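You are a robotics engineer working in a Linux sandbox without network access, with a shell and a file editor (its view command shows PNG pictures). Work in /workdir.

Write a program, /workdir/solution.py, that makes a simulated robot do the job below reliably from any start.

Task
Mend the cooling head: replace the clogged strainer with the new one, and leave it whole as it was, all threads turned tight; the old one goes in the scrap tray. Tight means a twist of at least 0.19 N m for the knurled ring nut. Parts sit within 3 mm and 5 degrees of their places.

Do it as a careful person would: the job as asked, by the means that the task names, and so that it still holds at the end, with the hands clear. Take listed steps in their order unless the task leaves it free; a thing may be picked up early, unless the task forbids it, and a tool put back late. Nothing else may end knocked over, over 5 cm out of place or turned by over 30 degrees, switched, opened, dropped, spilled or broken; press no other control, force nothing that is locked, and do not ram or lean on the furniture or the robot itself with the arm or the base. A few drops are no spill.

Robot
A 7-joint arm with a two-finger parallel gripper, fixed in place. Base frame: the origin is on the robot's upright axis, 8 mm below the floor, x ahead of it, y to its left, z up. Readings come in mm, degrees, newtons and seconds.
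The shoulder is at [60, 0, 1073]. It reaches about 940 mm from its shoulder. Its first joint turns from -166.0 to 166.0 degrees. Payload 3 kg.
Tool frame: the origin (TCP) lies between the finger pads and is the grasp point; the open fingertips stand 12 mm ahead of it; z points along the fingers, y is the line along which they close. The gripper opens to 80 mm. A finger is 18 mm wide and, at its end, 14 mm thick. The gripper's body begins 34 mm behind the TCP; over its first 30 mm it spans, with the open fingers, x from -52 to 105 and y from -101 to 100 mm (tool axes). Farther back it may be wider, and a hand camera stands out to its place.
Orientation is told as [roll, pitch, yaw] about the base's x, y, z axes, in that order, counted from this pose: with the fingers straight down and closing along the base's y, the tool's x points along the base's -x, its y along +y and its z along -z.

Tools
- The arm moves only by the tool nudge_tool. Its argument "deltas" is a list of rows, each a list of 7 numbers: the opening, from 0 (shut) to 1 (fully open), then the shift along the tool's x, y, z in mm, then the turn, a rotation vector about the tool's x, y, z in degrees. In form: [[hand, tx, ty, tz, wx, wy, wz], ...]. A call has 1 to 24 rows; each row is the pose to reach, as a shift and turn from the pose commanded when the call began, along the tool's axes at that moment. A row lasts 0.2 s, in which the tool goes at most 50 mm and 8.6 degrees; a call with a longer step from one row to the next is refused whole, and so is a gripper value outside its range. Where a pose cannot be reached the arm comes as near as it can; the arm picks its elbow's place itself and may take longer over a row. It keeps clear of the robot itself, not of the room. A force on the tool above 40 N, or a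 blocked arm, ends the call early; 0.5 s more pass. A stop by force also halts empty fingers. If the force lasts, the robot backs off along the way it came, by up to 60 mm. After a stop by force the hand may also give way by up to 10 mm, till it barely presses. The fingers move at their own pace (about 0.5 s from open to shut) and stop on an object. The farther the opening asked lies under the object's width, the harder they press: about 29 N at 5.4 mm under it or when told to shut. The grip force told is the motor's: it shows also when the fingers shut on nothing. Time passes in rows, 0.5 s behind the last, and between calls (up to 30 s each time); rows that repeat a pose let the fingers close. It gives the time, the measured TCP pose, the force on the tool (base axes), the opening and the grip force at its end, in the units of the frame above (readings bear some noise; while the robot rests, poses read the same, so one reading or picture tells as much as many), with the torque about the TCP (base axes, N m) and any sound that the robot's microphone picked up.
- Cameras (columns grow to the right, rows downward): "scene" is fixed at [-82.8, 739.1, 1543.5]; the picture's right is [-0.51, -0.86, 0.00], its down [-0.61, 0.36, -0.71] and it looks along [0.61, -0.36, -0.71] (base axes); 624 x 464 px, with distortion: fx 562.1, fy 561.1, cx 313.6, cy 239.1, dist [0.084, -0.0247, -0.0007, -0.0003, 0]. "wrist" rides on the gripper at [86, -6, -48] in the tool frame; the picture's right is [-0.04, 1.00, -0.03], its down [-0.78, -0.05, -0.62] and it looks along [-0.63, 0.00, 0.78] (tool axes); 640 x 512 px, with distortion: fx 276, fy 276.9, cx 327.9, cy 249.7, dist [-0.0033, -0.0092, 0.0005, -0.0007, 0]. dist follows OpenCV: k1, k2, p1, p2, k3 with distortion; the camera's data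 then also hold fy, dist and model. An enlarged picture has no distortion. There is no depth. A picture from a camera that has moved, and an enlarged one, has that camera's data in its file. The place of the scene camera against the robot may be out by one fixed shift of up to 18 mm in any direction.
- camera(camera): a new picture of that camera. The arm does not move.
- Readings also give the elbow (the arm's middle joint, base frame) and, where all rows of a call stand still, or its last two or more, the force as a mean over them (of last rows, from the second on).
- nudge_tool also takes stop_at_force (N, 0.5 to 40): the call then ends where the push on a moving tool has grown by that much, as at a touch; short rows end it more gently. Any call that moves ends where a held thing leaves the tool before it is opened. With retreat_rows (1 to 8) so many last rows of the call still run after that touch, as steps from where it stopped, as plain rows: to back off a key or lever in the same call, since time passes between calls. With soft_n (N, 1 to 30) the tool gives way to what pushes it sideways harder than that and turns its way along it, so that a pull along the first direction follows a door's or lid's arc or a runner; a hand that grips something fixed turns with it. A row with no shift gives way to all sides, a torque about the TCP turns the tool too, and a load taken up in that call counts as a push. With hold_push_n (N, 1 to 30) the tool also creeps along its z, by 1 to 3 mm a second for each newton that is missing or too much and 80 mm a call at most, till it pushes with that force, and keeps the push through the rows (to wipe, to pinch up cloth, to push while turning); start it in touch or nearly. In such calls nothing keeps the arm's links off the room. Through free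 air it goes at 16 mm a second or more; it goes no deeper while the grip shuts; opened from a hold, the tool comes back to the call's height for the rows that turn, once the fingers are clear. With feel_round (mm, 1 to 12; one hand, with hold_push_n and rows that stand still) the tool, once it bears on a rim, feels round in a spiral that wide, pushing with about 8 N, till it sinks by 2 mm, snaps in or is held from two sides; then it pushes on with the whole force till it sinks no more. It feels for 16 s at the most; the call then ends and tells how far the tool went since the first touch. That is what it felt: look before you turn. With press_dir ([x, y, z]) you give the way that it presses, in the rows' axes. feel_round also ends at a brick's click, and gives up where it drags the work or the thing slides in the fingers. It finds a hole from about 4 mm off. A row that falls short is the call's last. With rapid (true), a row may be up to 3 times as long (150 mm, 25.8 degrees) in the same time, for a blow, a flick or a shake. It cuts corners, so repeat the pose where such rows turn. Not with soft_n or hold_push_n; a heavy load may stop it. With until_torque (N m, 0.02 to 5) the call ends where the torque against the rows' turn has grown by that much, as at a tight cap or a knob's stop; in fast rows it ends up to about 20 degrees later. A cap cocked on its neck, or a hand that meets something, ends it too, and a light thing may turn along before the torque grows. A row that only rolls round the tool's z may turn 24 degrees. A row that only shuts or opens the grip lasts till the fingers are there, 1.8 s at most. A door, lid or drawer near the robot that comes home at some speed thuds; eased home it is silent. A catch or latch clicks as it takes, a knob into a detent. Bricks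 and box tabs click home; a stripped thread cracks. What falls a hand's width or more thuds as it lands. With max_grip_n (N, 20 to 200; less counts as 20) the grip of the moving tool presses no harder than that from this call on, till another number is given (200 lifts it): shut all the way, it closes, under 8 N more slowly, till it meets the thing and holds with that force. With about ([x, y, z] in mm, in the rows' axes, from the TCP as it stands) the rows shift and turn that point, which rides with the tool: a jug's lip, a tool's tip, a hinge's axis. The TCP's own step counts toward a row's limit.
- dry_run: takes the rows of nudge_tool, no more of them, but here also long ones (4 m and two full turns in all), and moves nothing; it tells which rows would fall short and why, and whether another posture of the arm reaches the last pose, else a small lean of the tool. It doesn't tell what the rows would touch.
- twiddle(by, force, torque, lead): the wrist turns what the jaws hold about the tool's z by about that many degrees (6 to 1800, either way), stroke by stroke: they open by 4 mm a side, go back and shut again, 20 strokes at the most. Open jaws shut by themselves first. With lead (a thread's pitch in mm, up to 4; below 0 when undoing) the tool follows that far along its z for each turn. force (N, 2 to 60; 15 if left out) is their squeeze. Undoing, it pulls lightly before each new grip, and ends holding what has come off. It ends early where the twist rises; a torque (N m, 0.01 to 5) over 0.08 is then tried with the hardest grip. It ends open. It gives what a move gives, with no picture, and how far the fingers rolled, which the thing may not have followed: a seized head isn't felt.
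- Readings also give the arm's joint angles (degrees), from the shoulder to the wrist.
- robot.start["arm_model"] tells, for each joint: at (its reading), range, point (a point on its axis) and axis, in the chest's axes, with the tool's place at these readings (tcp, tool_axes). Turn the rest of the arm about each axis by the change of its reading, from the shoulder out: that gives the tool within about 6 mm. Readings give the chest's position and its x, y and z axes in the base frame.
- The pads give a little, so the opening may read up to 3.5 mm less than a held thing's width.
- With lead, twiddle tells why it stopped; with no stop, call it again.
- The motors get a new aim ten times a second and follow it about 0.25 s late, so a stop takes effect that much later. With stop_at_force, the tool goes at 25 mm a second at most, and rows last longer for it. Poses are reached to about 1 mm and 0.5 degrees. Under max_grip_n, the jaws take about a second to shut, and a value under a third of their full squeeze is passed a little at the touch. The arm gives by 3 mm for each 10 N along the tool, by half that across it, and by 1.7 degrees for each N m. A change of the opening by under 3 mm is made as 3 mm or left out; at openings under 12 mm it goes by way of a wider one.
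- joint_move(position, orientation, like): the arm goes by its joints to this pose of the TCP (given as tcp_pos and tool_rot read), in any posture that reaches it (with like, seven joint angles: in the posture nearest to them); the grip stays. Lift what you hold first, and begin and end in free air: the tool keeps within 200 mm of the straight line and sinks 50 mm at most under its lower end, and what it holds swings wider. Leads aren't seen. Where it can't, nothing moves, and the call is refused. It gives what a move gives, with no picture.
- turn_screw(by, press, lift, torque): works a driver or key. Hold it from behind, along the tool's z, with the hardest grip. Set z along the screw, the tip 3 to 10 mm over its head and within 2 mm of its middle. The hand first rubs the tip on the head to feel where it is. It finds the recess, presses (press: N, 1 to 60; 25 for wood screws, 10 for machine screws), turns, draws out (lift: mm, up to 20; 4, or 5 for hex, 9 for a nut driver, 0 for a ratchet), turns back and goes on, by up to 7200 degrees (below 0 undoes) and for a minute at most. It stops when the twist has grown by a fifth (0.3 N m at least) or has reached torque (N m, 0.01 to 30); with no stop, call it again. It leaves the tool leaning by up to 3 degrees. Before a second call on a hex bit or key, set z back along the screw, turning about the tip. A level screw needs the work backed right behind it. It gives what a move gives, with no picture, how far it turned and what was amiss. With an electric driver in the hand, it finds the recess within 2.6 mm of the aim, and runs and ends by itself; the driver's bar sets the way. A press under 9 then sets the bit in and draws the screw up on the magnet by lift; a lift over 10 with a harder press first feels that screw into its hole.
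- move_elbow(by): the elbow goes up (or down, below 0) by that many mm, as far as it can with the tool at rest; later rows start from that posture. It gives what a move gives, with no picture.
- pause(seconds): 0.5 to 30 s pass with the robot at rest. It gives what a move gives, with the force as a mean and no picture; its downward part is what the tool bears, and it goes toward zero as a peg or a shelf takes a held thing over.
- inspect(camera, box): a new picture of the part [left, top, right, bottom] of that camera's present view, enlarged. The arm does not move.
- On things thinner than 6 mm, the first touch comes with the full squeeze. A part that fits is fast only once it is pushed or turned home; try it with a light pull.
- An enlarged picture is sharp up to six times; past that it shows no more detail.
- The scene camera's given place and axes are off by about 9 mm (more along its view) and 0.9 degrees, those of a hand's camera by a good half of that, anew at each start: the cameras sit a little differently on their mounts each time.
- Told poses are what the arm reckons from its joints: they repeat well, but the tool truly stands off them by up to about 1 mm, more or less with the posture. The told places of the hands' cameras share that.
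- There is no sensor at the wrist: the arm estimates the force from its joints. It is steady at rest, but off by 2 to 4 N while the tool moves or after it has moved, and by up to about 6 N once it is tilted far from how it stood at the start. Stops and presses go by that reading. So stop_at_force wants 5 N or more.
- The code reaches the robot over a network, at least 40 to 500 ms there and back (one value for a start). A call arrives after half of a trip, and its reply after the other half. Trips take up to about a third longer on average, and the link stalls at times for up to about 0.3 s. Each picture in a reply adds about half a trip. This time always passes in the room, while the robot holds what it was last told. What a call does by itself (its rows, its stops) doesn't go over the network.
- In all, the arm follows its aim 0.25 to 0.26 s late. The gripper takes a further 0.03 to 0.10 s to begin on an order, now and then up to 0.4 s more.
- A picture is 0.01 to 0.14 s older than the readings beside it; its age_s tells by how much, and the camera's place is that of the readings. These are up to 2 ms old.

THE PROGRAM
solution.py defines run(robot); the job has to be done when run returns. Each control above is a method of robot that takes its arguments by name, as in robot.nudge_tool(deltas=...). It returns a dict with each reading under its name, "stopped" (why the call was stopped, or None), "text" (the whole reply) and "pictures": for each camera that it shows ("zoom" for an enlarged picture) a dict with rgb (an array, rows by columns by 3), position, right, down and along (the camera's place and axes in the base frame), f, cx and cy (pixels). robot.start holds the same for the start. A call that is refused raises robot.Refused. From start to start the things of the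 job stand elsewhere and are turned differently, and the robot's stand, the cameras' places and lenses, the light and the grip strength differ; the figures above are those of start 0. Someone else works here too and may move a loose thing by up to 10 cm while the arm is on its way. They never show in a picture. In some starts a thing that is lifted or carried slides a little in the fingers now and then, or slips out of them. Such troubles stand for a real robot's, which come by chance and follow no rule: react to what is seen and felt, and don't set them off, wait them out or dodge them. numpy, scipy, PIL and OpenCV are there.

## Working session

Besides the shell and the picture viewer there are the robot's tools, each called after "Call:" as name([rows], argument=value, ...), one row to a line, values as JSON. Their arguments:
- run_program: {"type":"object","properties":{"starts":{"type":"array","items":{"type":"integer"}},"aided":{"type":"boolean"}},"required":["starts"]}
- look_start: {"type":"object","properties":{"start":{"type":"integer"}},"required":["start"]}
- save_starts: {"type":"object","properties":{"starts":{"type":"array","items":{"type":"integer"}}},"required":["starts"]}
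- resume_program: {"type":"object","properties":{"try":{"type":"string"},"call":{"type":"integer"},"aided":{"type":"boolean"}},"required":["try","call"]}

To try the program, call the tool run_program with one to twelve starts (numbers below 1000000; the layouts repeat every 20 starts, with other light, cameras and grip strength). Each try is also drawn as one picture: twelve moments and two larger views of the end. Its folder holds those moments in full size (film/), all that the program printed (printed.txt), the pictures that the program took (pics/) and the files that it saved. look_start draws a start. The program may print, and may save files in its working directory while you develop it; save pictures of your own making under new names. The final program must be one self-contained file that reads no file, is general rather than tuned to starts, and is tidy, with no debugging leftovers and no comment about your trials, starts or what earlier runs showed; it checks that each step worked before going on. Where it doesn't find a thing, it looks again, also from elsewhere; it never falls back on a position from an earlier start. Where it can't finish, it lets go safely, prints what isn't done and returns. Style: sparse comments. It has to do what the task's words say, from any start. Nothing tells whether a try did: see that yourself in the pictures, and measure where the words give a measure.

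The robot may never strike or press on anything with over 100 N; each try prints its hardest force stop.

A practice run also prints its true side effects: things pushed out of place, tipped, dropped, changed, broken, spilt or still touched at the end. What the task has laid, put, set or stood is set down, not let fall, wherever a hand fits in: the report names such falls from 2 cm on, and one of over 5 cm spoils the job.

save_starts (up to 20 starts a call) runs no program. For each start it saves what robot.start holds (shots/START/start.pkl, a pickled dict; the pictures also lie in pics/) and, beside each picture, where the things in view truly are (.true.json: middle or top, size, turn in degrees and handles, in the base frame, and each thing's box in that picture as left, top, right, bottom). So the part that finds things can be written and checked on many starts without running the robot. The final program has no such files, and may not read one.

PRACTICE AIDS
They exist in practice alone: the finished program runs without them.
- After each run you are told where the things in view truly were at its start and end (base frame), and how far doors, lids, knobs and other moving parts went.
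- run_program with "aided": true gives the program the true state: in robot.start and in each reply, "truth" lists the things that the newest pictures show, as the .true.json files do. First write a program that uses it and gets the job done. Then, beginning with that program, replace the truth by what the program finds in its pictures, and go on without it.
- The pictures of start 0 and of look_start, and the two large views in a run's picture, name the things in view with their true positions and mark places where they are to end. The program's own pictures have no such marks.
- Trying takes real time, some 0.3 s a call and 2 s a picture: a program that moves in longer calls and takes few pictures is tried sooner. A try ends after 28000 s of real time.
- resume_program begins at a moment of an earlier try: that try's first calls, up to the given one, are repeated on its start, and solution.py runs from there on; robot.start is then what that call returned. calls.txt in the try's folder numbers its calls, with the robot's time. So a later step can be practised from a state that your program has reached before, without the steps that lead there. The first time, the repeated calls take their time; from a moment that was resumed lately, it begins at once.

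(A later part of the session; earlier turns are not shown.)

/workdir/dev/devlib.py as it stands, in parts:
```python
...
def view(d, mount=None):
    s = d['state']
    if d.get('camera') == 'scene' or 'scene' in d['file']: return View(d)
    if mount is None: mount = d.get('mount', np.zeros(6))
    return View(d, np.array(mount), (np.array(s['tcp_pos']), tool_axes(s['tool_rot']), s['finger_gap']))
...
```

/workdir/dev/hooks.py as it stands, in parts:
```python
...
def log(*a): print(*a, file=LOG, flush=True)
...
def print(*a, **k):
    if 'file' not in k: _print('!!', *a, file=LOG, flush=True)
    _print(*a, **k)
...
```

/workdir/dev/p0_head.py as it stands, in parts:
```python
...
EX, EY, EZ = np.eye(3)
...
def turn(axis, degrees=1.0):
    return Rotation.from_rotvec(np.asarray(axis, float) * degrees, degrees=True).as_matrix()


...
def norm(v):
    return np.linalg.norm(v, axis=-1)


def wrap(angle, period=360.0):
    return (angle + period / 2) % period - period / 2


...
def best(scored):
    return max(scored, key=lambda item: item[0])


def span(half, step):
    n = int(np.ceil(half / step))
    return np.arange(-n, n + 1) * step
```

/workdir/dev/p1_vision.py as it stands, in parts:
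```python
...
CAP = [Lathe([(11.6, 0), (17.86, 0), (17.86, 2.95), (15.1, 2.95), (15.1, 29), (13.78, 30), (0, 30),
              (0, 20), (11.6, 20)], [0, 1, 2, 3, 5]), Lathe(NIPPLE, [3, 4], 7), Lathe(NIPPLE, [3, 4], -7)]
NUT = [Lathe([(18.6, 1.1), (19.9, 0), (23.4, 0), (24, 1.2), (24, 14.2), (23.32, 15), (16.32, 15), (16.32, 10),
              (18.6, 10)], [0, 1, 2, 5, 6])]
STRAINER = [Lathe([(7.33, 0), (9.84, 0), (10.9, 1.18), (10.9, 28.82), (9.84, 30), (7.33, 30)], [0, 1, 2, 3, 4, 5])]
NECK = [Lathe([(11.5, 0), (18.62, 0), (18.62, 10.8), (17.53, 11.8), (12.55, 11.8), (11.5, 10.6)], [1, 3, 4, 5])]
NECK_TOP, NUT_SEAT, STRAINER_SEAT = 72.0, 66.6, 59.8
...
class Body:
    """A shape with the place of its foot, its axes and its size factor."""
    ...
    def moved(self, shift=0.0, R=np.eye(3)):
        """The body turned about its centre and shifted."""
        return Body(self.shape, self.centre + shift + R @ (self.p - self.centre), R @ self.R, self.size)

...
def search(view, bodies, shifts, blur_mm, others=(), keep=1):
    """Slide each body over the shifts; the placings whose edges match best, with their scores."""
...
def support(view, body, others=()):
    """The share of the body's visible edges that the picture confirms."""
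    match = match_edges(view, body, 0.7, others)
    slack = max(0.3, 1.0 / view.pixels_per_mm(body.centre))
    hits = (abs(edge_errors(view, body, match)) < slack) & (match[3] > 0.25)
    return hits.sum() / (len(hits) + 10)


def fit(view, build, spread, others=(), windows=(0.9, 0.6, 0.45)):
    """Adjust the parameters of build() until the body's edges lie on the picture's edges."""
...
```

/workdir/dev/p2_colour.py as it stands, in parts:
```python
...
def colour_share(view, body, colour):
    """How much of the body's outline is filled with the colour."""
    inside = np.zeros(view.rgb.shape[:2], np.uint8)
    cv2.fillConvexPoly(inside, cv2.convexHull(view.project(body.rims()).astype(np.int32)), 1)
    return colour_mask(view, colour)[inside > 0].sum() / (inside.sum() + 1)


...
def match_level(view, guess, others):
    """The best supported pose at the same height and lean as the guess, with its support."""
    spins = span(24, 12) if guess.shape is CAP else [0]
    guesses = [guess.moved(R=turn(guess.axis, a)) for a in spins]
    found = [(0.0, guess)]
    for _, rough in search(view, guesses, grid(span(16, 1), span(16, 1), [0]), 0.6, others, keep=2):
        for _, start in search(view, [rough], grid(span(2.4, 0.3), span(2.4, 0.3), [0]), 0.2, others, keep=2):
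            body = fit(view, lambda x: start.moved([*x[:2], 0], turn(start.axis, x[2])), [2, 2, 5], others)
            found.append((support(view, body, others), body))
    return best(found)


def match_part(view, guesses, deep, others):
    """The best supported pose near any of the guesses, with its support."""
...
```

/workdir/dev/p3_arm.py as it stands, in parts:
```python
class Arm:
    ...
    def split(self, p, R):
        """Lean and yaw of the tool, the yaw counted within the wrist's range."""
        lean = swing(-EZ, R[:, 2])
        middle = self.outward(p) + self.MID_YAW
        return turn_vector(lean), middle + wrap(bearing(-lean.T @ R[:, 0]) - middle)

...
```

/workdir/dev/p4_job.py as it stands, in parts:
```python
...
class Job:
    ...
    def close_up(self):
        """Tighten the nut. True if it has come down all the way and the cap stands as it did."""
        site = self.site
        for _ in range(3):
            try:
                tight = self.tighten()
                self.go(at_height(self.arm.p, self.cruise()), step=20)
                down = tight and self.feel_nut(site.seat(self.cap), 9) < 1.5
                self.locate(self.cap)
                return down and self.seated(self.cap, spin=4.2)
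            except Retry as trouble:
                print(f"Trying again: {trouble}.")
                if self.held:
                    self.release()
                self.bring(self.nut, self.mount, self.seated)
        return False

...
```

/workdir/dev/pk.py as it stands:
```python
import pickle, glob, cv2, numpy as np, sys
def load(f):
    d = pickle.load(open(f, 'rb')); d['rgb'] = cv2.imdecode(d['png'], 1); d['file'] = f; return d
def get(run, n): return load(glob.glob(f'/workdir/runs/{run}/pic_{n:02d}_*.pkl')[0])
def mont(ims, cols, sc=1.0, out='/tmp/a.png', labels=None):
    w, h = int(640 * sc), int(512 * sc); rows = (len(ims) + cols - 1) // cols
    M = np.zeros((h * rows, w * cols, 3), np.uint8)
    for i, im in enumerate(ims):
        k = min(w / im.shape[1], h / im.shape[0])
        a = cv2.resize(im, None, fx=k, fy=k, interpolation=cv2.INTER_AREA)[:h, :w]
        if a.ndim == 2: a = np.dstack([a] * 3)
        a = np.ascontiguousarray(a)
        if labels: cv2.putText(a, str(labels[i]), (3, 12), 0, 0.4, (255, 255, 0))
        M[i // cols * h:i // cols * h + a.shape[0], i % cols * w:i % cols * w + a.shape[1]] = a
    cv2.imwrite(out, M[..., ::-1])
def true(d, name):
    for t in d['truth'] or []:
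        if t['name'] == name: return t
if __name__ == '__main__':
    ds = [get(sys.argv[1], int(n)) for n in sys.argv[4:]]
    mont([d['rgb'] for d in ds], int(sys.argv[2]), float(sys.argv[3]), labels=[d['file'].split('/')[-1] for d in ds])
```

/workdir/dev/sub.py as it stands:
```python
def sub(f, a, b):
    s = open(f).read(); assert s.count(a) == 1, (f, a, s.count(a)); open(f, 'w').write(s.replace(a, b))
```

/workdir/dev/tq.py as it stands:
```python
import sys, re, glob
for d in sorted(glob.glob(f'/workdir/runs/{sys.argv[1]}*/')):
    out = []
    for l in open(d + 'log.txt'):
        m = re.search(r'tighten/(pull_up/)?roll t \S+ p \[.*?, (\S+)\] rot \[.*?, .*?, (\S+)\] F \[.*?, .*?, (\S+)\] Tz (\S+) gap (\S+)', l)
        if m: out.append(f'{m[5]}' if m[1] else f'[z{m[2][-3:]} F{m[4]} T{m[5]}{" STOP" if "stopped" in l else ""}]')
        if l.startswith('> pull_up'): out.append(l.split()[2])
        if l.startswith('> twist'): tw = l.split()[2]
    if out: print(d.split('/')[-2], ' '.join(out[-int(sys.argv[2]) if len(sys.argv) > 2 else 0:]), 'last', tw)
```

```bash
cd /workdir/dev && grep -E 'tighten|twist|pull_up' ../runs/017_start19/log.txt | sed -n '38,100p' | sed -E 's/close_up\/tighten\///; s/ gap.*//' | cut -c1-170; python3 tq.py 017 25;  python3 tq.py 013 25; grep ' pic ' ../runs/017_start19/log.txt | tail -22 | sed -E "s/'//g" | cut -c1-220
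```

```text
  #258 grip_nut/turn_hand_to/roll t 444.6 p [710.2, 147.3, 807.3] rot [0.2, -0.1, -169.2] F [-0.1, 0.4, -1.2] Tz -0.01
  #259 grip_nut t 445.5 p [710.2, 147.1, 808.6] rot [0.1, -0.1, -169.5] F [-0.2, -0.2, -0.7] Tz -0.03
  #260 grip_nut/grip/jaws t 447.1 p [710.1, 146.8, 808.5] rot [-0.2, 0.1, -169.5] F [-0.6, 0.4, -0.9] Tz -0.06
  #261 close_up/tighten t 448.0 p [710.1, 146.8, 808.5] rot [-0.3, 0.1, -169.5] F [-1.2, 0.4, 1.6] Tz -0.06
  #262 roll t 451.6 p [710.1, 146.6, 808.3] rot [-0.4, 0.1, 158.2] F [0.9, -0.1, 0.8] Tz 0.07
  #263 pull_up/roll t 452.5 p [710.1, 146.6, 808.3] rot [-0.4, 0.1, 156.4] F [0.6, -1.2, -0.3] Tz 0.08
> twist 0.03 (0.0s)
  #264 pull_up/roll t 453.4 p [710.1, 146.6, 808.3] rot [-0.3, 0.1, 154.6] F [0.7, -1.4, 0.6] Tz 0.03
> twist -0.03 (0.0s)
  #265 pull_up/roll t 454.3 p [710.1, 146.6, 808.3] rot [-0.3, 0.1, 153.1] F [-0.1, -0.8, 0.5] Tz 0.1
> twist 0.05 (0.0s)
  #266 pull_up/roll t 455.2 p [710.1, 146.6, 808.3] rot [-0.3, 0.1, 151.3] F [1.0, 0.7, 0.4] Tz 0.14
> twist 0.09 (0.0s)
  #267 pull_up/roll t 456.1 p [710.1, 146.6, 808.3] rot [-0.3, 0.1, 149.4] F [0.6, -0.4, 0.7] Tz 0.1
> twist 0.05 (0.0s)
  #268 pull_up/roll t 457.0 p [710.1, 146.6, 808.3] rot [-0.3, 0.1, 147.6] F [1.1, -0.1, -0.2] Tz 0.14
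> twist 0.09 (0.0s)
  #269 pull_up/roll t 457.9 p [710.0, 146.4, 808.3] rot [-0.3, 0.1, 145.8] F [1.4, 0.4, 0.2] Tz 0.28
> twist 0.23 (0.0s)
  #270 pull_up/roll t 458.9 p [710.0, 146.4, 808.3] rot [-0.3, 0.1, 144.1] F [0.8, -0.4, 0.1] Tz 0.15
> twist 0.10 (0.0s)
  #271 pull_up/roll t 459.8 p [710.0, 146.4, 808.3] rot [-0.3, 0.1, 142.4] F [-0.3, -1.5, 0.4] Tz 0.2
> twist 0.15 (0.0s)
  #272 pull_up/roll t 460.6 p [710.0, 146.4, 808.3] rot [-0.3, 0.1, 140.7] F [1.1, -1.1, 0.0] Tz 0.23
> twist 0.18 (0.0s)
  #273 pull_up/roll t 461.6 p [710.0, 146.4, 808.3] rot [-0.3, 0.1, 139.1] F [-0.4, -0.4, 0.2] Tz 0.23
> twist 0.18 (0.0s)
  #274 pull_up/roll t 462.4 p [710.0, 146.4, 808.3] rot [-0.3, 0.1, 137.2] F [-0.5, -0.4, 0.1] Tz 0.35
> twist 0.29 (0.0s)
  #275 pull_up/roll t 463.3 p [710.0, 146.4, 808.3] rot [-0.3, 0.1, 135.4] F [-0.3, 0.0, 0.5] Tz 0.43
> twist 0.38 (0.0s)
  #276 pull_up/roll t 464.2 p [710.0, 146.4, 808.3] rot [-0.3, 0.1, 133.6] F [-0.4, -0.6, 0.0] Tz 0.43
> twist 0.38 (0.0s)
  #277 pull_up/roll t 465.1 p [710.0, 146.4, 808.3] rot [-0.3, 0.1, 131.9] F [0.0, -0.3, -0.2] Tz 0.38
> twist 0.33 (0.0s)
  #278 pull_up/roll t 466.0 p [709.9, 146.4, 808.2] rot [-0.3, 0.1, 130.1] F [-0.7, 0.3, -0.8] Tz 0.38
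> twist 0.33 (0.0s)
  #279 pull_up/roll t 466.9 p [709.9, 146.4, 808.2] rot [-0.3, 0.1, 128.4] F [-0.7, 0.5, -0.7] Tz 0.42
> twist 0.36 (0.0s)
  #280 pull_up/roll t 467.8 p [709.9, 146.4, 808.2] rot [-0.3, 0.1, 127.1] F [-0.6, -0.1, -0.1] Tz 0.64
> twist 0.58 (0.0s)
> pull_up True (0.0s)
  #281 release/jaws t 469.6 p [709.9, 146.4, 808.3] rot [-0.3, 0.1, 125.6] F [-1.4, -1.0, -0.3] Tz -0.05
  #401 grip_nut/turn_hand_to/roll t 655.5 p [709.9, 147.1, 871.2] rot [0.0, -0.3, -168.9] F [-0.2, -1.2, -0.5] Tz 0.03
  #402 grip_nut t 656.4 p [710.2, 147.2, 859.6] rot [0.0, -0.3, -169.4] F [-0.9, -1.0, 1.0] Tz 0.1
  #403 grip_nut t 659.0 p [709.5, 146.8, 811.6] rot [-0.1, -0.4, -169.4] F [-0.4, -1.2, 0.2] Tz 0.1
  #404 grip_nut/grip/jaws t 660.7 p [709.6, 147.0, 811.7] rot [0.0, -0.1, -169.4] F [-0.3, -1.2, -0.2] Tz 0.1
  #405 close_up/tighten t 661.6 p [709.6, 147.0, 811.7] rot [0.0, -0.1, -169.4] F [-0.9, -1.4, 2.1] Tz 0.09
  #406 roll t 667.1 p [709.5, 146.9, 811.3] rot [0.0, -0.2, 70.8] F [-1.0, -0.1, 3.9] Tz 0.06
> twist -0.01 (0.0s)
  #407 roll t 672.6 p [709.8, 146.6, 811.0] rot [0.1, 0.1, -49.6] F [-0.2, -1.2, 3.8] Tz 0.15
> twist 0.08 (0.0s)
  #408 release/jaws t 674.7 p [709.6, 146.6, 810.5] rot [0.1, 0.1, -49.6] F [-0.2, -1.0, 0.8] Tz 0.03
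  #409 grip_nut/turn_hand_to/roll t 677.5 p [710.0, 147.5, 810.3] rot [-0.1, 0.1, -168.6] F [-0.4, -0.8, -0.5] Tz 0.0
  #410 grip_nut t 678.5 p [710.2, 146.9, 811.1] rot [-0.1, 0.1, -169.1] F [-1.0, -0.3, -1.1] Tz 0.04
  #411 grip_nut/grip/jaws t 680.1 p [710.2, 146.8, 811.0] rot [0.0, -0.2, -169.2] F [-0.7, -0.7, -0.9] Tz 0.1
  #412 close_up/tighten t 681.0 p [710.2, 146.8, 811.0] rot [0.0, -0.2, -169.2] F [-2.2, -0.9, 3.3] Tz 0.1
  #413 roll t 686.5 p [709.6, 146.3, 810.5] rot [0.2, 0.1, 70.5] F [-2.5, -3.9, 2.4] Tz 0.01
> twist -0.06 (0.0s)
  #414 roll t 693.3 p [709.6, 146.9, 810.1] rot [0.1, 0.0, -49.7] F [-1.2, -0.8, 2.9] Tz 0.15
> twist 0.08 (0.0s)
  #415 release/jaws t 695.1 p [709.6, 147.0, 809.4] rot [0.1, 0.0, -49.2] F [0.3, -1.4, 0.1] Tz 0.14
  #416 grip_nut/turn_hand_to/roll t 698.0 p [709.8, 146.6, 809.4] rot [0.2, -0.2, -169.0] F [0.5, -0.8, -0.4] Tz -0.13
017_start13 0.25 0.28 0.21 0.22 0.18 0.17 False [z5.2 F1.2 T0.21] [z4.9 F2.6 T0.08] [z4.6 F1.2 T0.04] [z4.3 F2.4 T0.17] [z3.8 F-0.9 T-0.07 STOP] 0.27 0.24 0.3 0.31 0.3 0.29 0.37 0.41 0.42 0.38 0.64 1.06 True last 0.96
017_start19 0.38 0.42 0.64 True [z1.3 F3.9 T0.06] [z1.0 F3.8 T0.15] [z0.5 F2.4 T0.01] [z0.1 F2.9 T0.15] [z9.9 F1.9 T0.1] [z9.5 F3.0 T-0.01] [z8.4 F3.0 T0.12] [z8.1 F1.8 T0.08] [z7.9 F0.3 T-0.16 STOP] 0.34 0.38 0.36 0.43 0.4 0.39 0.38 0.26 0.19 0.19 0.73 True last 0.66
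017_start5 -0.21 -0.09 -0.03 -0.11 -0.11 False [z6.1 F0.2 T-0.31 STOP] 0.05 0.02 0.12 0.13 0.13 0.03 -0.03 0.0 0.02 -0.08 0.14 0.24 0.31 0.26 0.21 0.31 0.36 True last 0.49
013_start10 [z9.3 F3.8 T0.11] [z8.6 F3.8 T0.1] [z7.1 F4.0 T0.03] [z6.6 F0.3 T-0.01] [z6.7 F4.5 T0.03] [z5.8 F2.5 T0.04] [z5.6 F2.9 T0.03] [z5.5 F0.8 T-0.2 STOP] 0.35 0.34 0.35 0.31 0.71 True last 0.70
013_start11 False [z1.5 F2.7 T-0.01] [z1.0 F3.4 T0.14] [z9.9 F0.3 T0.07 STOP] 0.11 0.05 0.05 0.05 0.08 0.18 0.17 False [z0.2 F1.8 T-0.01] [z0.0 F0.6 T-0.14 STOP] 0.34 0.3 0.38 0.35 0.49 0.44 0.43 0.41 0.4 0.72 True last 0.66
013_start13 0.13 0.15 0.16 0.2 0.21 0.13 0.11 False [z7.1 F4.1 T0.09] [z6.7 F2.4 T0.04] [z5.1 F2.8 T0.11] [z4.8 F2.8 T0.26] [z5.0 F1.7 T0.08] [z4.8 F0.7 T0.2] [z4.8 F2.6 T0.28] [z4.9 F0.2 T-0.27 STOP] 0.35 0.37 0.41 0.19 0.07 0.4 0.62 0.88 True last 0.78
013_start14 0.02 -0.01 0.1 False [z2.1 F3.5 T0.03] [z2.1 F1.2 T-0.19 STOP] 0.33 0.44 0.38 0.46 0.31 0.23 0.36 0.24 0.16 0.23 0.31 0.24 0.25 0.22 0.07 0.04 0.47 0.74 True last 0.77
013_start16 -0.17 0.02 0.09 False [z0.0 F1.2 T-0.54 STOP] 0.09 0.18 0.13 0.03 0.09 -0.18 -0.12 False [z9.5 F0.9 T-0.3 STOP] 0.24 0.22 0.06 -0.05 -0.15 0.18 0.18 0.19 0.48 0.72 True last 0.83
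013_start18 0.19 0.13 0.32 0.09 0.27 0.3 False [z0.9 F0.0 T-0.11 STOP] 0.34 0.55 0.62 0.59 0.49 0.4 0.58 0.55 0.63 0.57 0.38 0.26 0.28 0.12 0.64 0.77 True last 0.60
013_start2 False [z1.3 F1.2 T0.0 STOP] -0.02 0.01 -0.03 -0.09 -0.06 -0.05 -0.06 False [z1.4 F4.0 T-0.11] [z0.9 F4.4 T0.06] [z1.0 F1.7 T-0.4 STOP] 0.19 0.17 0.26 0.27 0.25 0.18 0.26 0.06 0.03 0.11 0.7 True last 0.78
013_start4 0.07 0.12 0.06 0.13 0.0 0.14 False [z1.6 F1.6 T0.07] [z1.2 F4.7 T0.17] [z0.1 F-0.3 T0.05 STOP] 0.06 0.07 0.19 0.15 0.17 0.26 0.17 0.28 0.19 0.31 0.43 0.35 0.54 0.49 True last 0.46
013_start5 -0.08 -0.08 -0.07 0.03 -0.05 -0.13 -0.06 -0.17 False [z6.7 F0.1 T-0.05 STOP] 0.04 0.02 0.01 -0.1 -0.15 -0.15 -0.24 False [z6.2 F0.1 T-0.18 STOP] 0.24 0.14 0.13 0.19 0.39 True last 0.56
013_start7 [z5.5 F0.9 T0.02] [z5.0 F3.6 T0.01] [z4.5 F0.5 T0.22 STOP] 0.26 0.26 0.22 0.22 0.15 0.07 0.06 False [z5.6 F-0.4 T-0.11 STOP] 0.13 0.15 0.23 0.21 0.2 0.22 0.25 0.3 0.36 0.33 0.39 0.73 True last 0.65
013_start8 0.04 0.02 0.05 -0.01 -0.13 -0.2 -0.1 False [z4.8 F1.7 T0.1] [z4.6 F-0.8 T-0.03] [z4.1 F2.2 T-0.01] [z3.5 F0.7 T-0.03] [z3.7 F2.5 T0.34] 0.35 0.28 0.4 0.33 0.35 0.3 0.31 0.12 0.17 0.22 0.58 True last 0.64
  #182 pic 40 bring/locate/look_at/zoom [(new s, [710.0, 147.0, 799.0], 160.0, 0), (water, [519.0, 287.0, 746.0], -60.0, 0), (knurl, [619.0, 97.0, 732.0], -94.0, 0), (clogg, [715.0, 3.0, 743.0], -44.0, 0)]
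  #187 pic 41 bring/look_in_hand/zoom [(new s, [710.0, 147.0, 799.0], 160.0, 0), (water, [519.0, 287.0, 770.0], -60.0, 0), (knurl, [619.0, 97.0, 732.0], -94.0, 0), (clogg, [715.0, 3.0, 743.0], -44.0, 0)]
  #194 pic 42 bring/mount/look_in_hand/zoom [(new s, [710.0, 147.0, 799.0], 160.0, 0), (water, [709.0, 147.0, 855.0], -60.0, 0), (knurl, [619.0, 97.0, 732.0], -94.0, 0), (clogg, [715.0, 3.0, 743.0], -44.0, 0)]
  #203 pic 43 bring/locate/look_at/zoom [(new s, [710.0, 147.0, 799.0], 159.0, 0), (water, [709.0, 147.0, 817.0], -60.0, 0), (knurl, [619.0, 97.0, 732.0], -94.0, 0), (clogg, [715.0, 3.0, 743.0], -44.0, 0)]
  #208 pic 44 bring/locate/look_at/zoom [(new s, [710.0, 147.0, 799.0], 159.0, 0), (water, [709.0, 147.0, 817.0], -60.0, 0), (knurl, [619.0, 97.0, 732.0], -94.0, 0), (clogg, [715.0, 3.0, 743.0], -44.0, 0)]
  #213 pic 45 bring/look_in_hand/zoom [(new s, [710.0, 147.0, 799.0], 159.0, 0), (water, [709.0, 147.0, 817.0], -60.0, 0), (knurl, [620.0, 97.0, 757.0], -94.0, 0), (clogg, [715.0, 3.0, 743.0], -44.0, 0)]
  #220 pic 46 bring/mount/look_in_hand/zoom [(new s, [710.0, 147.0, 799.0], 159.0, 0), (water, [709.0, 147.0, 817.0], -60.0, 0), (knurl, [710.0, 148.0, 875.0], -94.0, 0), (clogg, [715.0, 3.0, 743.0], -44.0, 0)]
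  #228 pic 47 bring/locate/look_at/zoom [(new s, [710.0, 148.0, 799.0], 159.0, 0), (water, [710.0, 148.0, 817.0], -64.0, 0), (knurl, [710.0, 147.0, 802.0], -98.0, 0), (clogg, [715.0, 3.0, 743.0], -44.0, 0)]
  #293 pic 48 close_up/locate/look_at/zoom [(new s, [710.0, 148.0, 799.0], 159.0, 0), (water, [710.0, 148.0, 817.0], -64.0, 0), (knurl, [710.0, 147.0, 798.0], -38.0, 0), (clogg, [715.0, 3.0, 743.0], -44.0, 0)]
  #297 pic 49 bring/locate/look_at/zoom [(new s, [710.0, 148.0, 799.0], 159.0, 0), (water, [710.0, 148.0, 817.0], -64.0, 0), (knurl, [710.0, 147.0, 798.0], -38.0, 0), (clogg, [715.0, 3.0, 743.0], -44.0, 0)]
  #333 pic 50 bring/look_in_hand/zoom [(new s, [710.0, 148.0, 799.0], 159.0, 0), (water, [710.0, 148.0, 817.0], -64.0, 0), (knurl, [709.0, 147.0, 859.0], 81.0, 0), (clogg, [715.0, 3.0, 743.0], -44.0, 0)]
  #342 pic 51 bring/park/look [(new s, [710.0, 148.0, 799.0], 159.0, 0), (water, [710.0, 148.0, 817.0], -64.0, 0), (knurl, [619.0, 97.0, 796.0], -74.0, 0), (clogg, [715.0, 3.0, 743.0], -44.0, 0)]
  #349 pic 52 bring/locate/look_at/zoom [(new s, [710.0, 148.0, 799.0], 159.0, 0), (water, [710.0, 148.0, 817.0], -64.0, 0), (knurl, [619.0, 97.0, 732.0], -73.0, 0), (clogg, [715.0, 3.0, 743.0], -44.0, 0)]
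  #355 pic 53 bring/locate/look_at/zoom [(new s, [710.0, 148.0, 799.0], 159.0, 0), (water, [710.0, 148.0, 817.0], -64.0, 0), (knurl, [619.0, 97.0, 732.0], -73.0, 0), (clogg, [715.0, 3.0, 743.0], -44.0, 0)]
  #360 pic 54 bring/look_in_hand/zoom [(new s, [710.0, 148.0, 799.0], 159.0, 0), (water, [709.0, 147.0, 839.0], -65.0, 0), (knurl, [619.0, 97.0, 732.0], -73.0, 0), (clogg, [715.0, 3.0, 743.0], -44.0, 0)]
  #364 pic 55 bring/mount/look_in_hand/zoom [(new s, [710.0, 148.0, 799.0], 159.0, 0), (water, [709.0, 147.0, 855.0], -59.0, 0), (knurl, [619.0, 97.0, 732.0], -73.0, 0), (clogg, [715.0, 3.0, 743.0], -44.0, 0)]
  #373 pic 56 bring/locate/look_at/zoom [(new s, [710.0, 148.0, 799.0], 159.0, 0), (water, [710.0, 148.0, 817.0], -60.0, 0), (knurl, [619.0, 97.0, 732.0], -73.0, 0), (clogg, [715.0, 3.0, 743.0], -44.0, 0)]
  #378 pic 57 bring/locate/look_at/zoom [(new s, [710.0, 148.0, 799.0], 159.0, 0), (water, [710.0, 148.0, 817.0], -60.0, 0), (knurl, [619.0, 97.0, 732.0], -73.0, 0), (clogg, [715.0, 3.0, 743.0], -44.0, 0)]
  #383 pic 58 bring/look_in_hand/zoom [(new s, [710.0, 148.0, 799.0], 159.0, 0), (water, [710.0, 148.0, 817.0], -60.0, 0), (knurl, [619.0, 98.0, 756.0], -73.0, 0), (clogg, [715.0, 3.0, 743.0], -44.0, 0)]
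  #391 pic 59 bring/mount/look_in_hand/zoom [(new s, [710.0, 148.0, 799.0], 159.0, 0), (water, [710.0, 148.0, 817.0], -60.0, 0), (knurl, [709.0, 148.0, 874.0], -73.0, 0), (clogg, [715.0, 3.0, 743.0], -44.0, 0)]
  #400 pic 60 bring/locate/look_at/zoom [(new s, [710.0, 148.0, 799.0], 159.0, 0), (water, [709.0, 147.0, 817.0], -60.0, 0), (knurl, [710.0, 147.0, 802.0], -74.0, 0), (clogg, [715.0, 3.0, 743.0], -44.0, 0)]
  #458 pic 61 close_up/locate/look_at/zoom [(new s, [710.0, 148.0, 799.0], 159.0, 0), (water, [709.0, 147.0, 817.0], -60.0, 0), (knurl, [710.0, 147.0, 798.0], -13.0, 0), (clogg, [715.0, 3.0, 743.0], -44.0, 0)]
```

```bash
cd /workdir/dev && cat > tq2.py <<'EOF'
import sys,re,glob,ast
import numpy as np
for d in sorted(sum([glob.glob(f'/workdir/runs/{p}_*') for p in sys.argv[1:]],[])):
    try: L=open(d+'/log.txt').read().split('\n')
    except: continue
    rows=[]
    for i,l in enumerate(L):
        if l.startswith('> pull_up True'):
            seq=[]
            for k in L[max(0,i-12):i+2]:
                m=re.search(r'#(\d+) (\S+) t \S+ p (\[.*?\]) rot (\[.*?\]) F (\[.*?\]) Tz (\S+) gap (\S+)',k)
                if m: seq.append((ast.literal_eval(m.group(4))[2],float(m.group(6))))
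            y=np.array([s[0] for s in seq]); 
            print(d.split('/')[-1], 'dyaw', np.round(-((np.diff(y)+180)%360-180),1), 'Tz', [s[1] for s in seq])
EOF
python3 tq2.py 012 013 014 015 016 017; W=190 ./lg 017_start19 '#22[0-8] '
```

```text
012_start0 dyaw [119.5   0.5  -0.   -0.  120.3  49.6   1.6   3.3   1. ] Tz [-0.09, -0.05, -0.03, -0.01, -0.01, -0.01, -0.08, 0.59, 0.52, -0.02]
012_start15 dyaw [ 1.193e+02  5.000e-01  1.000e-01 -0.000e+00  5.120e+01  2.000e+00
  2.900e+00  1.800e+00  2.000e+00] Tz [-0.01, -0.09, -0.07, 0.0, 0.0, -0.34, 0.38, 0.42, 0.98, -0.01]
012_start17 dyaw [119.4   0.5  -0.   -0.  120.   89.8   1.6   3.    1. ] Tz [0.08, 0.16, 0.14, 0.11, 0.1, 0.21, -0.05, 0.75, 0.71, 0.21]
012_start22 dyaw [119.6   0.5  -0.   -0.   94.3   1.4   2.7   3.2   1. ] Tz [-0.25, -0.03, -0.16, -0.08, -0.08, -0.36, 0.2, 0.5, 0.56, -0.18]
013_start10 dyaw [1.  1.6 1.9 1.6 1.4 1. ] Tz [-0.2, 0.35, 0.34, 0.35, 0.31, 0.71, -0.02]
013_start11 dyaw [1.7 2.1 1.5 1.7 1.2 1.5] Tz [0.49, 0.44, 0.43, 0.41, 0.4, 0.72, 0.05]
013_start13 dyaw [2.2 2.  1.3 1.1 1.2 1.8] Tz [0.41, 0.19, 0.07, 0.4, 0.62, 0.88, 0.0]
013_start14 dyaw [2.  1.9 1.6 1.4 1.1 1.3] Tz [0.25, 0.22, 0.07, 0.04, 0.47, 0.74, -0.02]
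013_start16 dyaw [1.1 2.1 1.8 1.1 1.4 1.5] Tz [-0.15, 0.18, 0.18, 0.19, 0.48, 0.72, -0.1]
013_start18 dyaw [1.9 2.  1.9 1.1 1.3 1. ] Tz [0.38, 0.26, 0.28, 0.12, 0.64, 0.77, 0.11]
013_start2 dyaw [2.1 1.8 2.1 1.4 1.1 1. ] Tz [0.18, 0.26, 0.06, 0.03, 0.11, 0.7, 0.1]
013_start4 dyaw [1.7 2.  1.7 1.6 1.8 1. ] Tz [0.19, 0.31, 0.43, 0.35, 0.54, 0.49, 0.07]
013_start5 dyaw [53.7  1.   1.8  1.7  2.2  0.9  1.3] Tz [-0.12, -0.18, 0.24, 0.14, 0.13, 0.19, 0.39, -0.23]
013_start7 dyaw [1.8 2.1 1.4 2.  1.3 1. ] Tz [0.25, 0.3, 0.36, 0.33, 0.39, 0.73, 0.03]
013_start8 dyaw [1.8 1.8 1.8 1.7 1.4 1. ] Tz [0.3, 0.31, 0.12, 0.17, 0.22, 0.58, -0.03]
014_start3 dyaw [119.5   0.3  -0.   -0.  119.6  16.8   0.7   1.5   1. ] Tz [0.14, 0.15, 0.15, 0.16, 0.16, 0.27, -0.02, 0.54, 0.69, 0.22]
015_start2 dyaw [1.6 2.4 1.9 1.2 1.1 1.1] Tz [0.17, 0.14, 0.08, 0.01, 0.16, 0.75, -0.06]
015_start4 dyaw [-1.000e-01 -0.000e+00  1.201e+02  2.660e+01  7.000e-01  1.900e+00
  2.100e+00  5.000e-01] Tz [0.11, -0.03, 0.0, 0.17, -0.01, 0.41, 0.49, 0.51, 0.25]
015_start6 dyaw [119.7  69.9   1.    1.5   1.4   2.2   0.8] Tz [-0.07, 0.0, -0.24, 0.3, 0.07, 0.37, 0.3, -0.24]
016_start10 dyaw [1.6 1.8 1.8 1.7 1.7 1. ] Tz [0.28, 0.33, 0.3, 0.36, 0.39, 0.55, 0.07]
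016_start7 dyaw [1.7 2.2 1.4 1.6 1.7 1. ] Tz [0.38, 0.37, 0.31, 0.3, 0.53, 0.49, 0.06]
017_start13 dyaw [1.7 2.1 1.7 1.3 1.1 2. ] Tz [0.37, 0.41, 0.42, 0.38, 0.64, 1.06, 0.05]
017_start19 dyaw [1.8 1.7 1.8 1.7 1.3 1.5] Tz [0.43, 0.43, 0.38, 0.38, 0.42, 0.64, -0.05]
017_start19 dyaw [2.1 2.  1.8 1.8 0.7 1.6] Tz [0.39, 0.38, 0.26, 0.19, 0.19, 0.73, 0.01]
017_start5 dyaw [1.7 2.1 1.6 1.6 1.7 1.1] Tz [0.24, 0.31, 0.26, 0.21, 0.31, 0.36, -0.21]
 #220 pic 46 mount/look_in_hand/zoom [(new s [710 147 799] 159 0) (water [709 147 817] -60 0) (knurl [710 148 875] -94 0) (clogg [715 3 743] -44 0)]
 #221 mount t 337.6 p [709.8 146.9 878] rot [0 -0.1 30.4] F [0.7 0.2 1] gap 47.4 36.4 
 #222 mount/touch_down t 343.5 p [709.5 146.4 845.1] rot [0 -0.1 30.4] F [0.4 -0.2 1.6] gap 47.4 36.4 
 #223 mount/touch_down t 348.6 p [709 146.3 812.8] rot [0 -0.1 30.4] F [-0.7 -0.9 0.9] gap 46.9 34.3 
 #224 mount/touch_down t 350.6 p [708.9 146 811.7] rot [0 -0.2 30.4] F [0.1 -1 1.9] gap 46.9 34.1 ["stopped in row 6: the force on the tool changed by as much as was asked; the commanded pos
 #225 mount/release/jaws t 352.2 p [708.9 146 811.7] rot [0 -0.2 30.4] F [0.7 -0.7 1] gap 57.9 0.1 
 #226 dry every row is in reach
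 #227 locate/travel t 353.7 p [709.2 146.8 870.8] rot [0 -0.1 30.4] F [0.3 -1.4 -0.1] gap 57.9 0.1 
 #228 pic 47 locate/look_at/zoom [(new s [710 148 799] 159 0) (water [710 148 817] -64 0) (knurl [710 147 802] -98 0) (clogg [715 3 743] -44 0)]
```

```bash
cd /workdir && cp solution.py /tmp/sol_hooks.py && cat > solution.py <<'EOF'
import numpy as np
def run(robot):
    def nut():
        r = robot.camera(camera='wrist')
        t = [t for t in r['truth'] if 'ring nut' in t['name']]
        c = [t for t in r['truth'] if 'water cap' in t['name']]
        return (t[0]['yaw'], t[0]['centre'][2], c[0]['yaw']) if t and c else None
    print(robot.start['tool_rot'], nut())
    for i in range(40):
        r = robot.nudge_tool(deltas=[[0,0,0,0,0,0,3.0 if i > 1 else 10]]*3)
        print(r['tool_rot'][2], r['wrist_torque'][2], r['finger_gap'], nut(), [l for l in r['text'].split('\n') if 'sound' in l or 'hear' in l], end=' | ')
    r = robot.nudge_tool(deltas=[[0.75,0,0,0,0,0,0]]*4)
    print(r['tool_rot'][2], r['wrist_torque'][2], r['finger_gap'], nut())
    r = robot.nudge_tool(deltas=[[0,0,0,0,0,0,0]]*4)
    for i in range(16):
        r = robot.nudge_tool(deltas=[[0,0,0,0,0,0,-1.0 if i < 6 else -3]]*3)
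        print(r['tool_rot'][2], r['wrist_torque'][2], nut()[0], end=' | ')
EOF
```

```text
(no output)
```

Call:
resume_program(try="017_start19", call=261, aided=true)

```text
start 19: the program ran to its end; ended at 540 s after 116 calls; force stops 0; side effects: ts nut is still touched; ts nut was turned back after it was tightened; picture: runs/018_start19/film.png
truly, at the start (base frame, mm): new strainer middle [819.0, -46.0, 739.0], turned 128.0 degrees; water cap middle [710.0, 147.0, 817.0], turned -60.0 degrees; knurled ring nut middle [710.0, 147.0, 798.0], turned -60.0 degrees; scrap tray top [716.0, 3.0, 728.0], turned 24.0 degrees
truly, at the end (base frame, mm): water cap middle [710.0, 148.0, 817.0], turned -64.0 degrees; knurled ring nut middle [710.0, 147.0, 798.0], turned -2.0 degrees; clogged strainer middle [715.0, 3.0, 743.0], turned -44.0 degrees; scrap tray top [716.0, 3.0, 728.0], turned 24.0 degrees; brown mailer tuck flap middle [811.0, 216.0, 726.0], turned to -0.0 degrees (shut 90.0, open 0.0); scrap tray middle [716.0, 3.0, 738.0], turned 24.0 degrees; brown mailer lid middle [877.0, 260.0, 726.0], turned to -0.0 degrees (shut 90.0, open 0.0); brown mailer left lid wing middle [929.0, 181.0, 726.0], turned to 0.0 degrees (shut 90.0, open 0.0); brown mailer right lid wing middle [825.0, 338.0, 726.0], turned to 0.0 degrees (shut 90.0, open 0.0); brown mailer back wall middle [946.0, 305.0, 726.0], turned to -0.0 degrees (shut 90.0, open 0.0); brown mailer left back ear middle [1005.0, 220.0, 726.0], turned to 0.0 degrees (shut 90.0, open 0.0); brown mailer right back ear middle [890.0, 393.0, 726.0], turned to 0.0 degrees (shut 90.0, open 0.0); brown mailer middle [1017.0, 352.0, 726.0], turned 123.0 degrees; brown mailer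 left outer wall middle [1080.0, 257.0, 726.0], turned to -0.0 degrees (shut 90.0, open 0.0); brown mailer right outer wall middle [954.0, 447.0, 726.0], turned to -0.0 degrees (shut 90.0, open 0.0); brown mailer left wall top middle [1098.0, 229.0, 726.0], turned to 0.0 degrees (shut 90.0, open 0.0)
truly, parts that move: brown mailer tuck flap turns from 90 (shut) to 0 (open) degrees: -0 at the start, -0 to -0 on the way, -0 at the end; brown mailer lid turns from 90 (shut) to 0 (open) degrees: -0 at the start, -0 to -0 on the way, -0 at the end; brown mailer left lid wing turns from 90 (shut) to 0 (open) degrees: 0 at the start, 0 to 0 on the way, 0 at the end; brown mailer right lid wing turns from 90 (shut) to 0 (open) degrees: 0 at the start, 0 to 0 on the way, 0 at the end; brown mailer back wall turns from 90 (shut) to 0 (open) degrees: -0 at the start, -0 to -0 on the way, -0 at the end; brown mailer left back ear turns from 90 (shut) to 0 (open) degrees: 0 at the start, 0 to 0 on the way, 0 at the end; brown mailer right back ear turns from 90 (shut) to 0 (open) degrees: 0 at the start, 0 to 0 on the way, 0 at the end; brown mailer left outer wall turns from 90 (shut) to 0 (open) degrees: -0 at the start, -0 to -0 on the way, -0 at the end
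[-0.3, 0.1, -169.5] (24.0, 798.0, -64.0)
-179.3 0.1 46.4 (14.0, 798.0, -64.0) [] | 170.5 0.02 46.2 (4.0, 798.0, -64.0) [] | 167.5 0.05 46.2 (1.0, 798.0, -64.0) [] | 164.8 -0.01 46.2 (-2.0, 798.0, -64.0) [] | 161.6 0.06 46.2 (-5.0, 798.0, -64.0) [] | 158.8 0.17 46.2 (-7.0, 798.0, -64.0) [] | 155.8 0.06 46.2 (-10.0, 798.0, -64.0) [] | 152.7 0.22 46.2 (-14.0, 798.0, -64.0) [] | 149.8 0.16 46.2 (-16.0, 798.0, -64.0) [] | 146.7 0.14 46.2 (-19.0, 798.0, -64.0) [] | 144.0 0.32 46.2 (-22.0, 798.0, -64.0) [] | 141.2 0.29 46.2 (-25.0, 798.0, -64.0) [] | 137.8 0.33 46.2 (-28.0, 798.0, -64.0) [] | 135.2 0.38 46.2 (-31.0, 798.0, -64.0) [] | 132.0 0.42 46.2 (-34.0, 798.0, -64.0) [] | 129.3 0.39 46.2 (-37.0, 798.0, -64.0) [] | 126.8 0.72 46.2 (-39.0, 798.0, -64.0) [] | 124.3 1.06 46.4 (-39.0, 798.0, -64.0) [] | 121.5 0.99 46.8 (-39.0, 798.0, -64.0) [] | 118.0 0.74 47.2 (-39.0, 798.0, -64.0) [] | 114.7 0.75 47.4 (-39.0, 798.0, -64.0) [] | 111.4 0.67 47.5 (-39.0, 798.0, -64.0) [] | 108.4 0.54 47.5 (-39.0, 798.0, -64.0) [] | 105.4 0.32 47.2 (-38.0, 798.0, -64.0) [] | 102.2 0.32 46.9 (-38.0, 798.0, -64.0) [] | 98.7 0.15 46.4 (-38.0, 798.0, -64.0) [] | 96.8 0.83 46.2 (-39.0, 798.0, -64.0) [] | 94.3 1.0 46.4 (-39.0, 798.0, -64.0) [] | 91.3 1.03 46.8 (-39.0, 798.0, -64.0) [] | 87.8 0.7 47.2 (-39.0, 798.0, -64.0) [] | 85.0 0.76 47.4 (-39.0, 798.0, -64.0) [] | 81.6 0.66 47.5 (-39.0, 798.0, -64.0) [] | 78.5 0.47 47.5 (-39.0, 798.0, -64.0) [] | 75.1 0.43 47.2 (-38.0, 798.0, -64.0) [] | 72.1 0.38 46.9 (-38.0, 798.0, -64.0) [] | 69.0 0.28 46.4 (-38.0, 798.0, -64.0) [] | 67.0 0.77 46.2 (-39.0, 798.0, -64.0) [] | 64.5 1.09 46.4 (-39.0, 798.0, -64.0) [] | 61.4 1.09 46.8 (-39.0, 798.0, -64.0) [] | 57.9 0.9 47.2 (-39.0, 798.0, -64.0) [] | 56.5 0.14 60.1 (-38.0, 798.0, -64.0)
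56.9 -0.17 -38.0 | 57.9 -0.31 -37.0 | 59.0 -0.46 -36.0 | 60.0 -0.3 -35.0 | 60.9 -0.37 -34.0 | 61.9 -0.21 -33.0 | 64.9 -0.27 -30.0 | 68.3 -0.15 -27.0 | 71.1 -0.28 -24.0 | 74.4 -0.17 -21.0 | 77.4 -0.08 -18.0 | 80.5 0.07 -14.0 | 83.4 0.03 -12.0 | 86.6 0.01 -8.0 | 89.5 -0.01 -5.0 | 92.7 0.06 -2.0 |
```

```bash
cd /workdir && cp /tmp/sol_hooks.py solution.py && cd dev && cat devlib.py && cat build && cat t_nut2.py | head -50
```

```text
import sys; sys.path.insert(0, '/workdir/dev')
from pk import *
for _f in ('p0_head', 'p1_vision', 'p2_colour', 'p3_arm'): exec(open(f'/workdir/dev/{_f}.py').read())
np.set_printoptions(precision=2, suppress=True, linewidth=200, legacy='1.25')
def view(d, mount=None):
    s = d['state']
    if d.get('camera') == 'scene' or 'scene' in d['file']: return View(d)
    if mount is None: mount = d.get('mount', np.zeros(6))
    return View(d, np.array(mount), (np.array(s['tcp_pos']), tool_axes(s['tool_rot']), s['finger_gap']))
def draw(v, bodies, others=()):
    im = v.rgb.copy()
    for b in bodies:
        pts, _ = b.edges(v, [o for o in bodies if o is not b] + list(others), step=1.0)
        for u in v.project(pts): cv2.circle(im, tuple(int(round(c * 16)) for c in u), 16, (0, 255, 0), -1, cv2.LINE_AA, 4)
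    return im
#!/bin/bash
cd /workdir/dev; cat p0_head.py p1_vision.py p2_colour.py p3_arm.py p4_job.py "$@" > ../solution.py; python3 -m py_compile ../solution.py
from devlib import *
import re
def nut(z,rims,ro=23.4): return [Lathe([(18.6,1.1),(19.9,0),(ro,0),(24,z),(24,14.2),(23.32,15),(16.32,15),(16.32,10),(18.6,10)],rims)]
cases=[]
for r in sorted(glob.glob('/workdir/runs/013*'))[1:]:
    s=pickle.load(open(r+'/site.pkl','rb')); L=open(r+'/log.txt').read().split('\n')
    k=0
    for a,b in zip(L,L[1:]):
        m=re.search(r'pic (\d+) .*look_at',a); n=re.search(r'match_level (\S+) <\[(.*?)\] bot (\S+)',b)
        if m and n:
            c=np.array(n[2].split(),float)
            if c[2]-float(n[3])<9 and float(n[1])>0.65 and c[2]<s['bench']+20 and k<1:
                k+=1; cases.append((view(get(r.split('/')[-1],int(m[1]))),c,s['size'],0))
s=pickle.load(open('/workdir/runs/015_start0/site.pkl','rb'))
cases+=[(view(get('015_start0',n)),np.array([575,293.5,s['bench']+7.5*s['size']]),s['size'],180) for n in (22,26,27)]
for name,sh in (('old',NUT),('.4 12356',nut(.4,[1,2,3,5,6])),('.4 1356',nut(.4,[1,3,5,6])),('1.2 1256',nut(1.2,[1,2,5,6])),('1.2 01256',nut(1.2,[0,1,2,5,6])),('.8 01356',nut(.8,[0,1,3,5,6])),('1.2 12567',nut(1.2,[1,2,5,6,7]))):
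    out=[]
    for v,c,size,t in cases:
        row=[]
        for tt in (t,180-t):
            b=Body(sh,[0,0,0],turn(EX,tt),size); b=b.moved(c-b.centre); row.append(max(match_level(v,b,[])[0],match_part(v,[b],16,[])[0]))
        out.append(row)
    out=np.array(out); print(name,'\n',out.T)
```

```bash
cd /workdir/dev && cat > t_spin.py <<'EOF'
from devlib import *
import re
from multiprocessing import Pool
cases=[]
for r in sorted(glob.glob('/workdir/runs/01[23567]*')):
    try: s=pickle.load(open(r+'/site.pkl','rb'))
    except: continue
    L=open(r+'/log.txt').read().split('\n')
    for a,b in zip(L,L[1:]):
        m=re.search(r'pic (\d+) .*look_at',a); n=re.search(r'match_level (\S+) <\[(.*?)\] bot (\S+) tilt (\S+) yaw (\S+)',b)
        if m and n:
            c=np.array(n[2].split(),float)
            if c[2]-float(n[3])>19 and float(n[1])>0.65 and norm((c-s['neck'])[:2])<4 and float(n[4])<1:
                cases.append((r.split('/')[-1],int(m[1]),c,s['size'],float(n[5]),s['neck'],'close_up' in a))
def one(k):
    r,n,c,size,yaw,neck,closed=k
    d=get(r,n); v=view(d); t=[t for t in d['truth'] if 'water cap' in t['name']][0]
    others=[Body(NECK,neck-11.8*size*EZ,size=size)]+([Body(NUT,neck+(NUT_SEAT-NECK_TOP)*size*EZ,size=size)] if closed else [])
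    out=[]
    for off in (-7,-4,0,4,7):
        g=Body(CAP,neck,turn(EZ,t['yaw']+off),size)
        sc,b=match_level(v,g,others); out.append((wrap(b.yaw-t['yaw'],180),sc))
    return out
if __name__=='__main__':
    with Pool(8) as P: R=np.array(P.map(one,cases))
    e=R[...,0]; print(len(cases),'rms by offset',np.sqrt((e**2).mean(0)),'max',abs(e).max(0),'mean',e.mean(0),'score',R[...,1].mean(0))
    for k,r in zip(cases,R):
        if abs(r[:,0]).max()>1.6: print(k[0],k[1],k[-1],r[:,0],r[:,1])
EOF
nproc; time python3 t_spin.py 2>&1 | tail -32
```

```text
2
75 rms by offset [0.51 0.53 0.82 0.5  0.51] max [1.81 1.8  2.96 1.77 1.85] mean [-0.07 -0.06 -0.01 -0.07 -0.07] score [0.84 0.84 0.84 0.84 0.84]
012_start22 44 True [-0.57 -0.58 -1.94 -0.58 -0.58] [0.8  0.8  0.82 0.8  0.8 ]
013_start16 48 True [0.68 0.65 1.69 0.63 0.64] [0.77 0.77 0.8  0.79 0.78]
013_start4 38 False [0.51 0.48 2.96 0.51 0.48] [0.84 0.84 0.85 0.84 0.84]
013_start5 40 False [-0.38 -0.5   1.6  -0.45 -0.39] [0.84 0.84 0.85 0.84 0.85]
015_start4 55 True [0.2  0.22 1.96 0.2  0.2 ] [0.84 0.84 0.85 0.84 0.84]
017_start13 43 False [-1.81 -1.8  -1.87 -1.77 -1.85] [0.86 0.86 0.85 0.86 0.86]
real	1m1.331s
user	1m54.359s
sys	0m2.469s
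```

```bash
cd /workdir/dev && python3 - <<'EOF'
from sub import sub
sub('p2_colour.py', '''    spins = span(24, 12) if guess.shape is CAP else [0]
    guesses = [guess.moved(R=turn(guess.axis, a)) for a in spins]
''', '''    def settle(start):
        return fit(view, lambda x: start.moved([*x[:2], 0], turn(start.axis, x[2])), [2, 2, 5], others)

    spins = span(24, 12) if guess.shape is CAP else [0]
    guesses = [guess.moved(R=turn(guess.axis, a)) for a in spins]
''')
sub('p2_colour.py', '''            body = fit(view, lambda x: start.moved([*x[:2], 0], turn(start.axis, x[2])), [2, 2, 5], others)
            found.append((support(view, body, others), body))
    return best(found)


def match_part''', '''            body = settle(settle(start))
            found.append((support(view, body, others), body))
    return best(found)


def match_part''')
sub('p4_job.py', 'spin=4.2', 'spin=3.5')
EOF
sed -i 's/Pool(8)/Pool(2)/' t_spin.py; python3 t_spin.py 2>&1 | tail -12
cat > t_col.py <<'EOF'
from devlib import *
import re, collections
out=collections.defaultdict(list)
K={'ring nut':(NUT,'blue'),'water cap':(CAP,'brass'),'clogged':(STRAINER,'green'),'new strainer':(STRAINER,'brass')}
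for r in sorted(glob.glob('/workdir/runs/01[234567]*')):
    try: s=pickle.load(open(r+'/site.pkl','rb'))
    except: continue
    L=open(r+'/log.txt').read().split('\n')
    for a,b in zip(L,L[1:]):
        m=re.search(r'pic (\d+) .*(look_at|seek/zoom)',a); n=re.search(r'match_(?:level|part) (\S+) <\[(.*?)\] bot (\S+) tilt (\S+) yaw (\S+)',b)
        if m and n and float(n[1])>0.62 and float(n[4])<6:
            c=np.array(n[2].split(),float); d=get(r.split('/')[-1],int(m[1]))
            t=min((t for t in d['truth'] if 'centre' in t and any(k in t['name'] for k in K)),key=lambda t:norm(np.array(t['centre'])-c)+ (0 if abs((c[2]-float(n[3]))-{'k':7.5,'w':21.5}.get(t['name'][0],15))<3 else 100),default=None)
            if t is None or norm(np.array(t['centre'])-c)>25: continue
            k=[k for k in K if k in t['name']][0]
            b=Body(K[k][0],[0,0,0],turn(EZ,float(n[5])),s['size']); b=b.moved(c-b.centre); v=view(d)
            out[k,m[2]].append([colour_share(v,b,col) for col in ('blue','brass','green')])
for k,v in sorted(out.items()):
    v=np.array(v); print(k,len(v),'min',v.min(0),'5%',np.quantile(v,.05,axis=0),'med',np.median(v,0),'max',v.max(0))
EOF
python3 t_col.py
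```

```text
75 rms by offset [0.48 0.48 0.47 0.48 0.49] max [1.26 1.27 1.26 1.28 1.25] mean [-0.05 -0.04 -0.03 -0.04 -0.02] score [0.84 0.84 0.84 0.84 0.84]
('clogged', 'look_at') 54 min [0. 0. 0.] 5% [0.   0.   0.01] med [0.   0.   0.77] max [0.   0.11 0.91]
('clogged', 'seek/zoom') 2 min [0.   0.   0.41] 5% [0.   0.02 0.43] med [0.   0.17 0.61] max [0.   0.33 0.82]
('new strainer', 'look_at') 58 min [0.   0.58 0.  ] 5% [0.   0.64 0.  ] med [0.   0.89 0.  ] max [0.   0.99 0.09]
('new strainer', 'seek/zoom') 42 min [0.   0.59 0.  ] 5% [0.   0.72 0.  ] med [0.   0.94 0.  ] max [0.   0.97 0.06]
('ring nut', 'look_at') 115 min [0.49 0.   0.  ] 5% [0.51 0.   0.  ] med [0.67 0.   0.  ] max [0.77 0.11 0.  ]
('ring nut', 'seek/zoom') 13 min [0.49 0.   0.  ] 5% [0.49 0.   0.  ] med [0.51 0.05 0.  ] max [0.64 0.09 0.  ]
('water cap', 'look_at') 134 min [0.   0.17 0.  ] 5% [0.   0.18 0.  ] med [0.  0.2 0. ] max [0.28 0.26 0.02]
('water cap', 'seek/zoom') 5 min [0.   0.12 0.  ] 5% [0.   0.12 0.  ] med [0.   0.13 0.  ] max [0.   0.15 0.  ]
```

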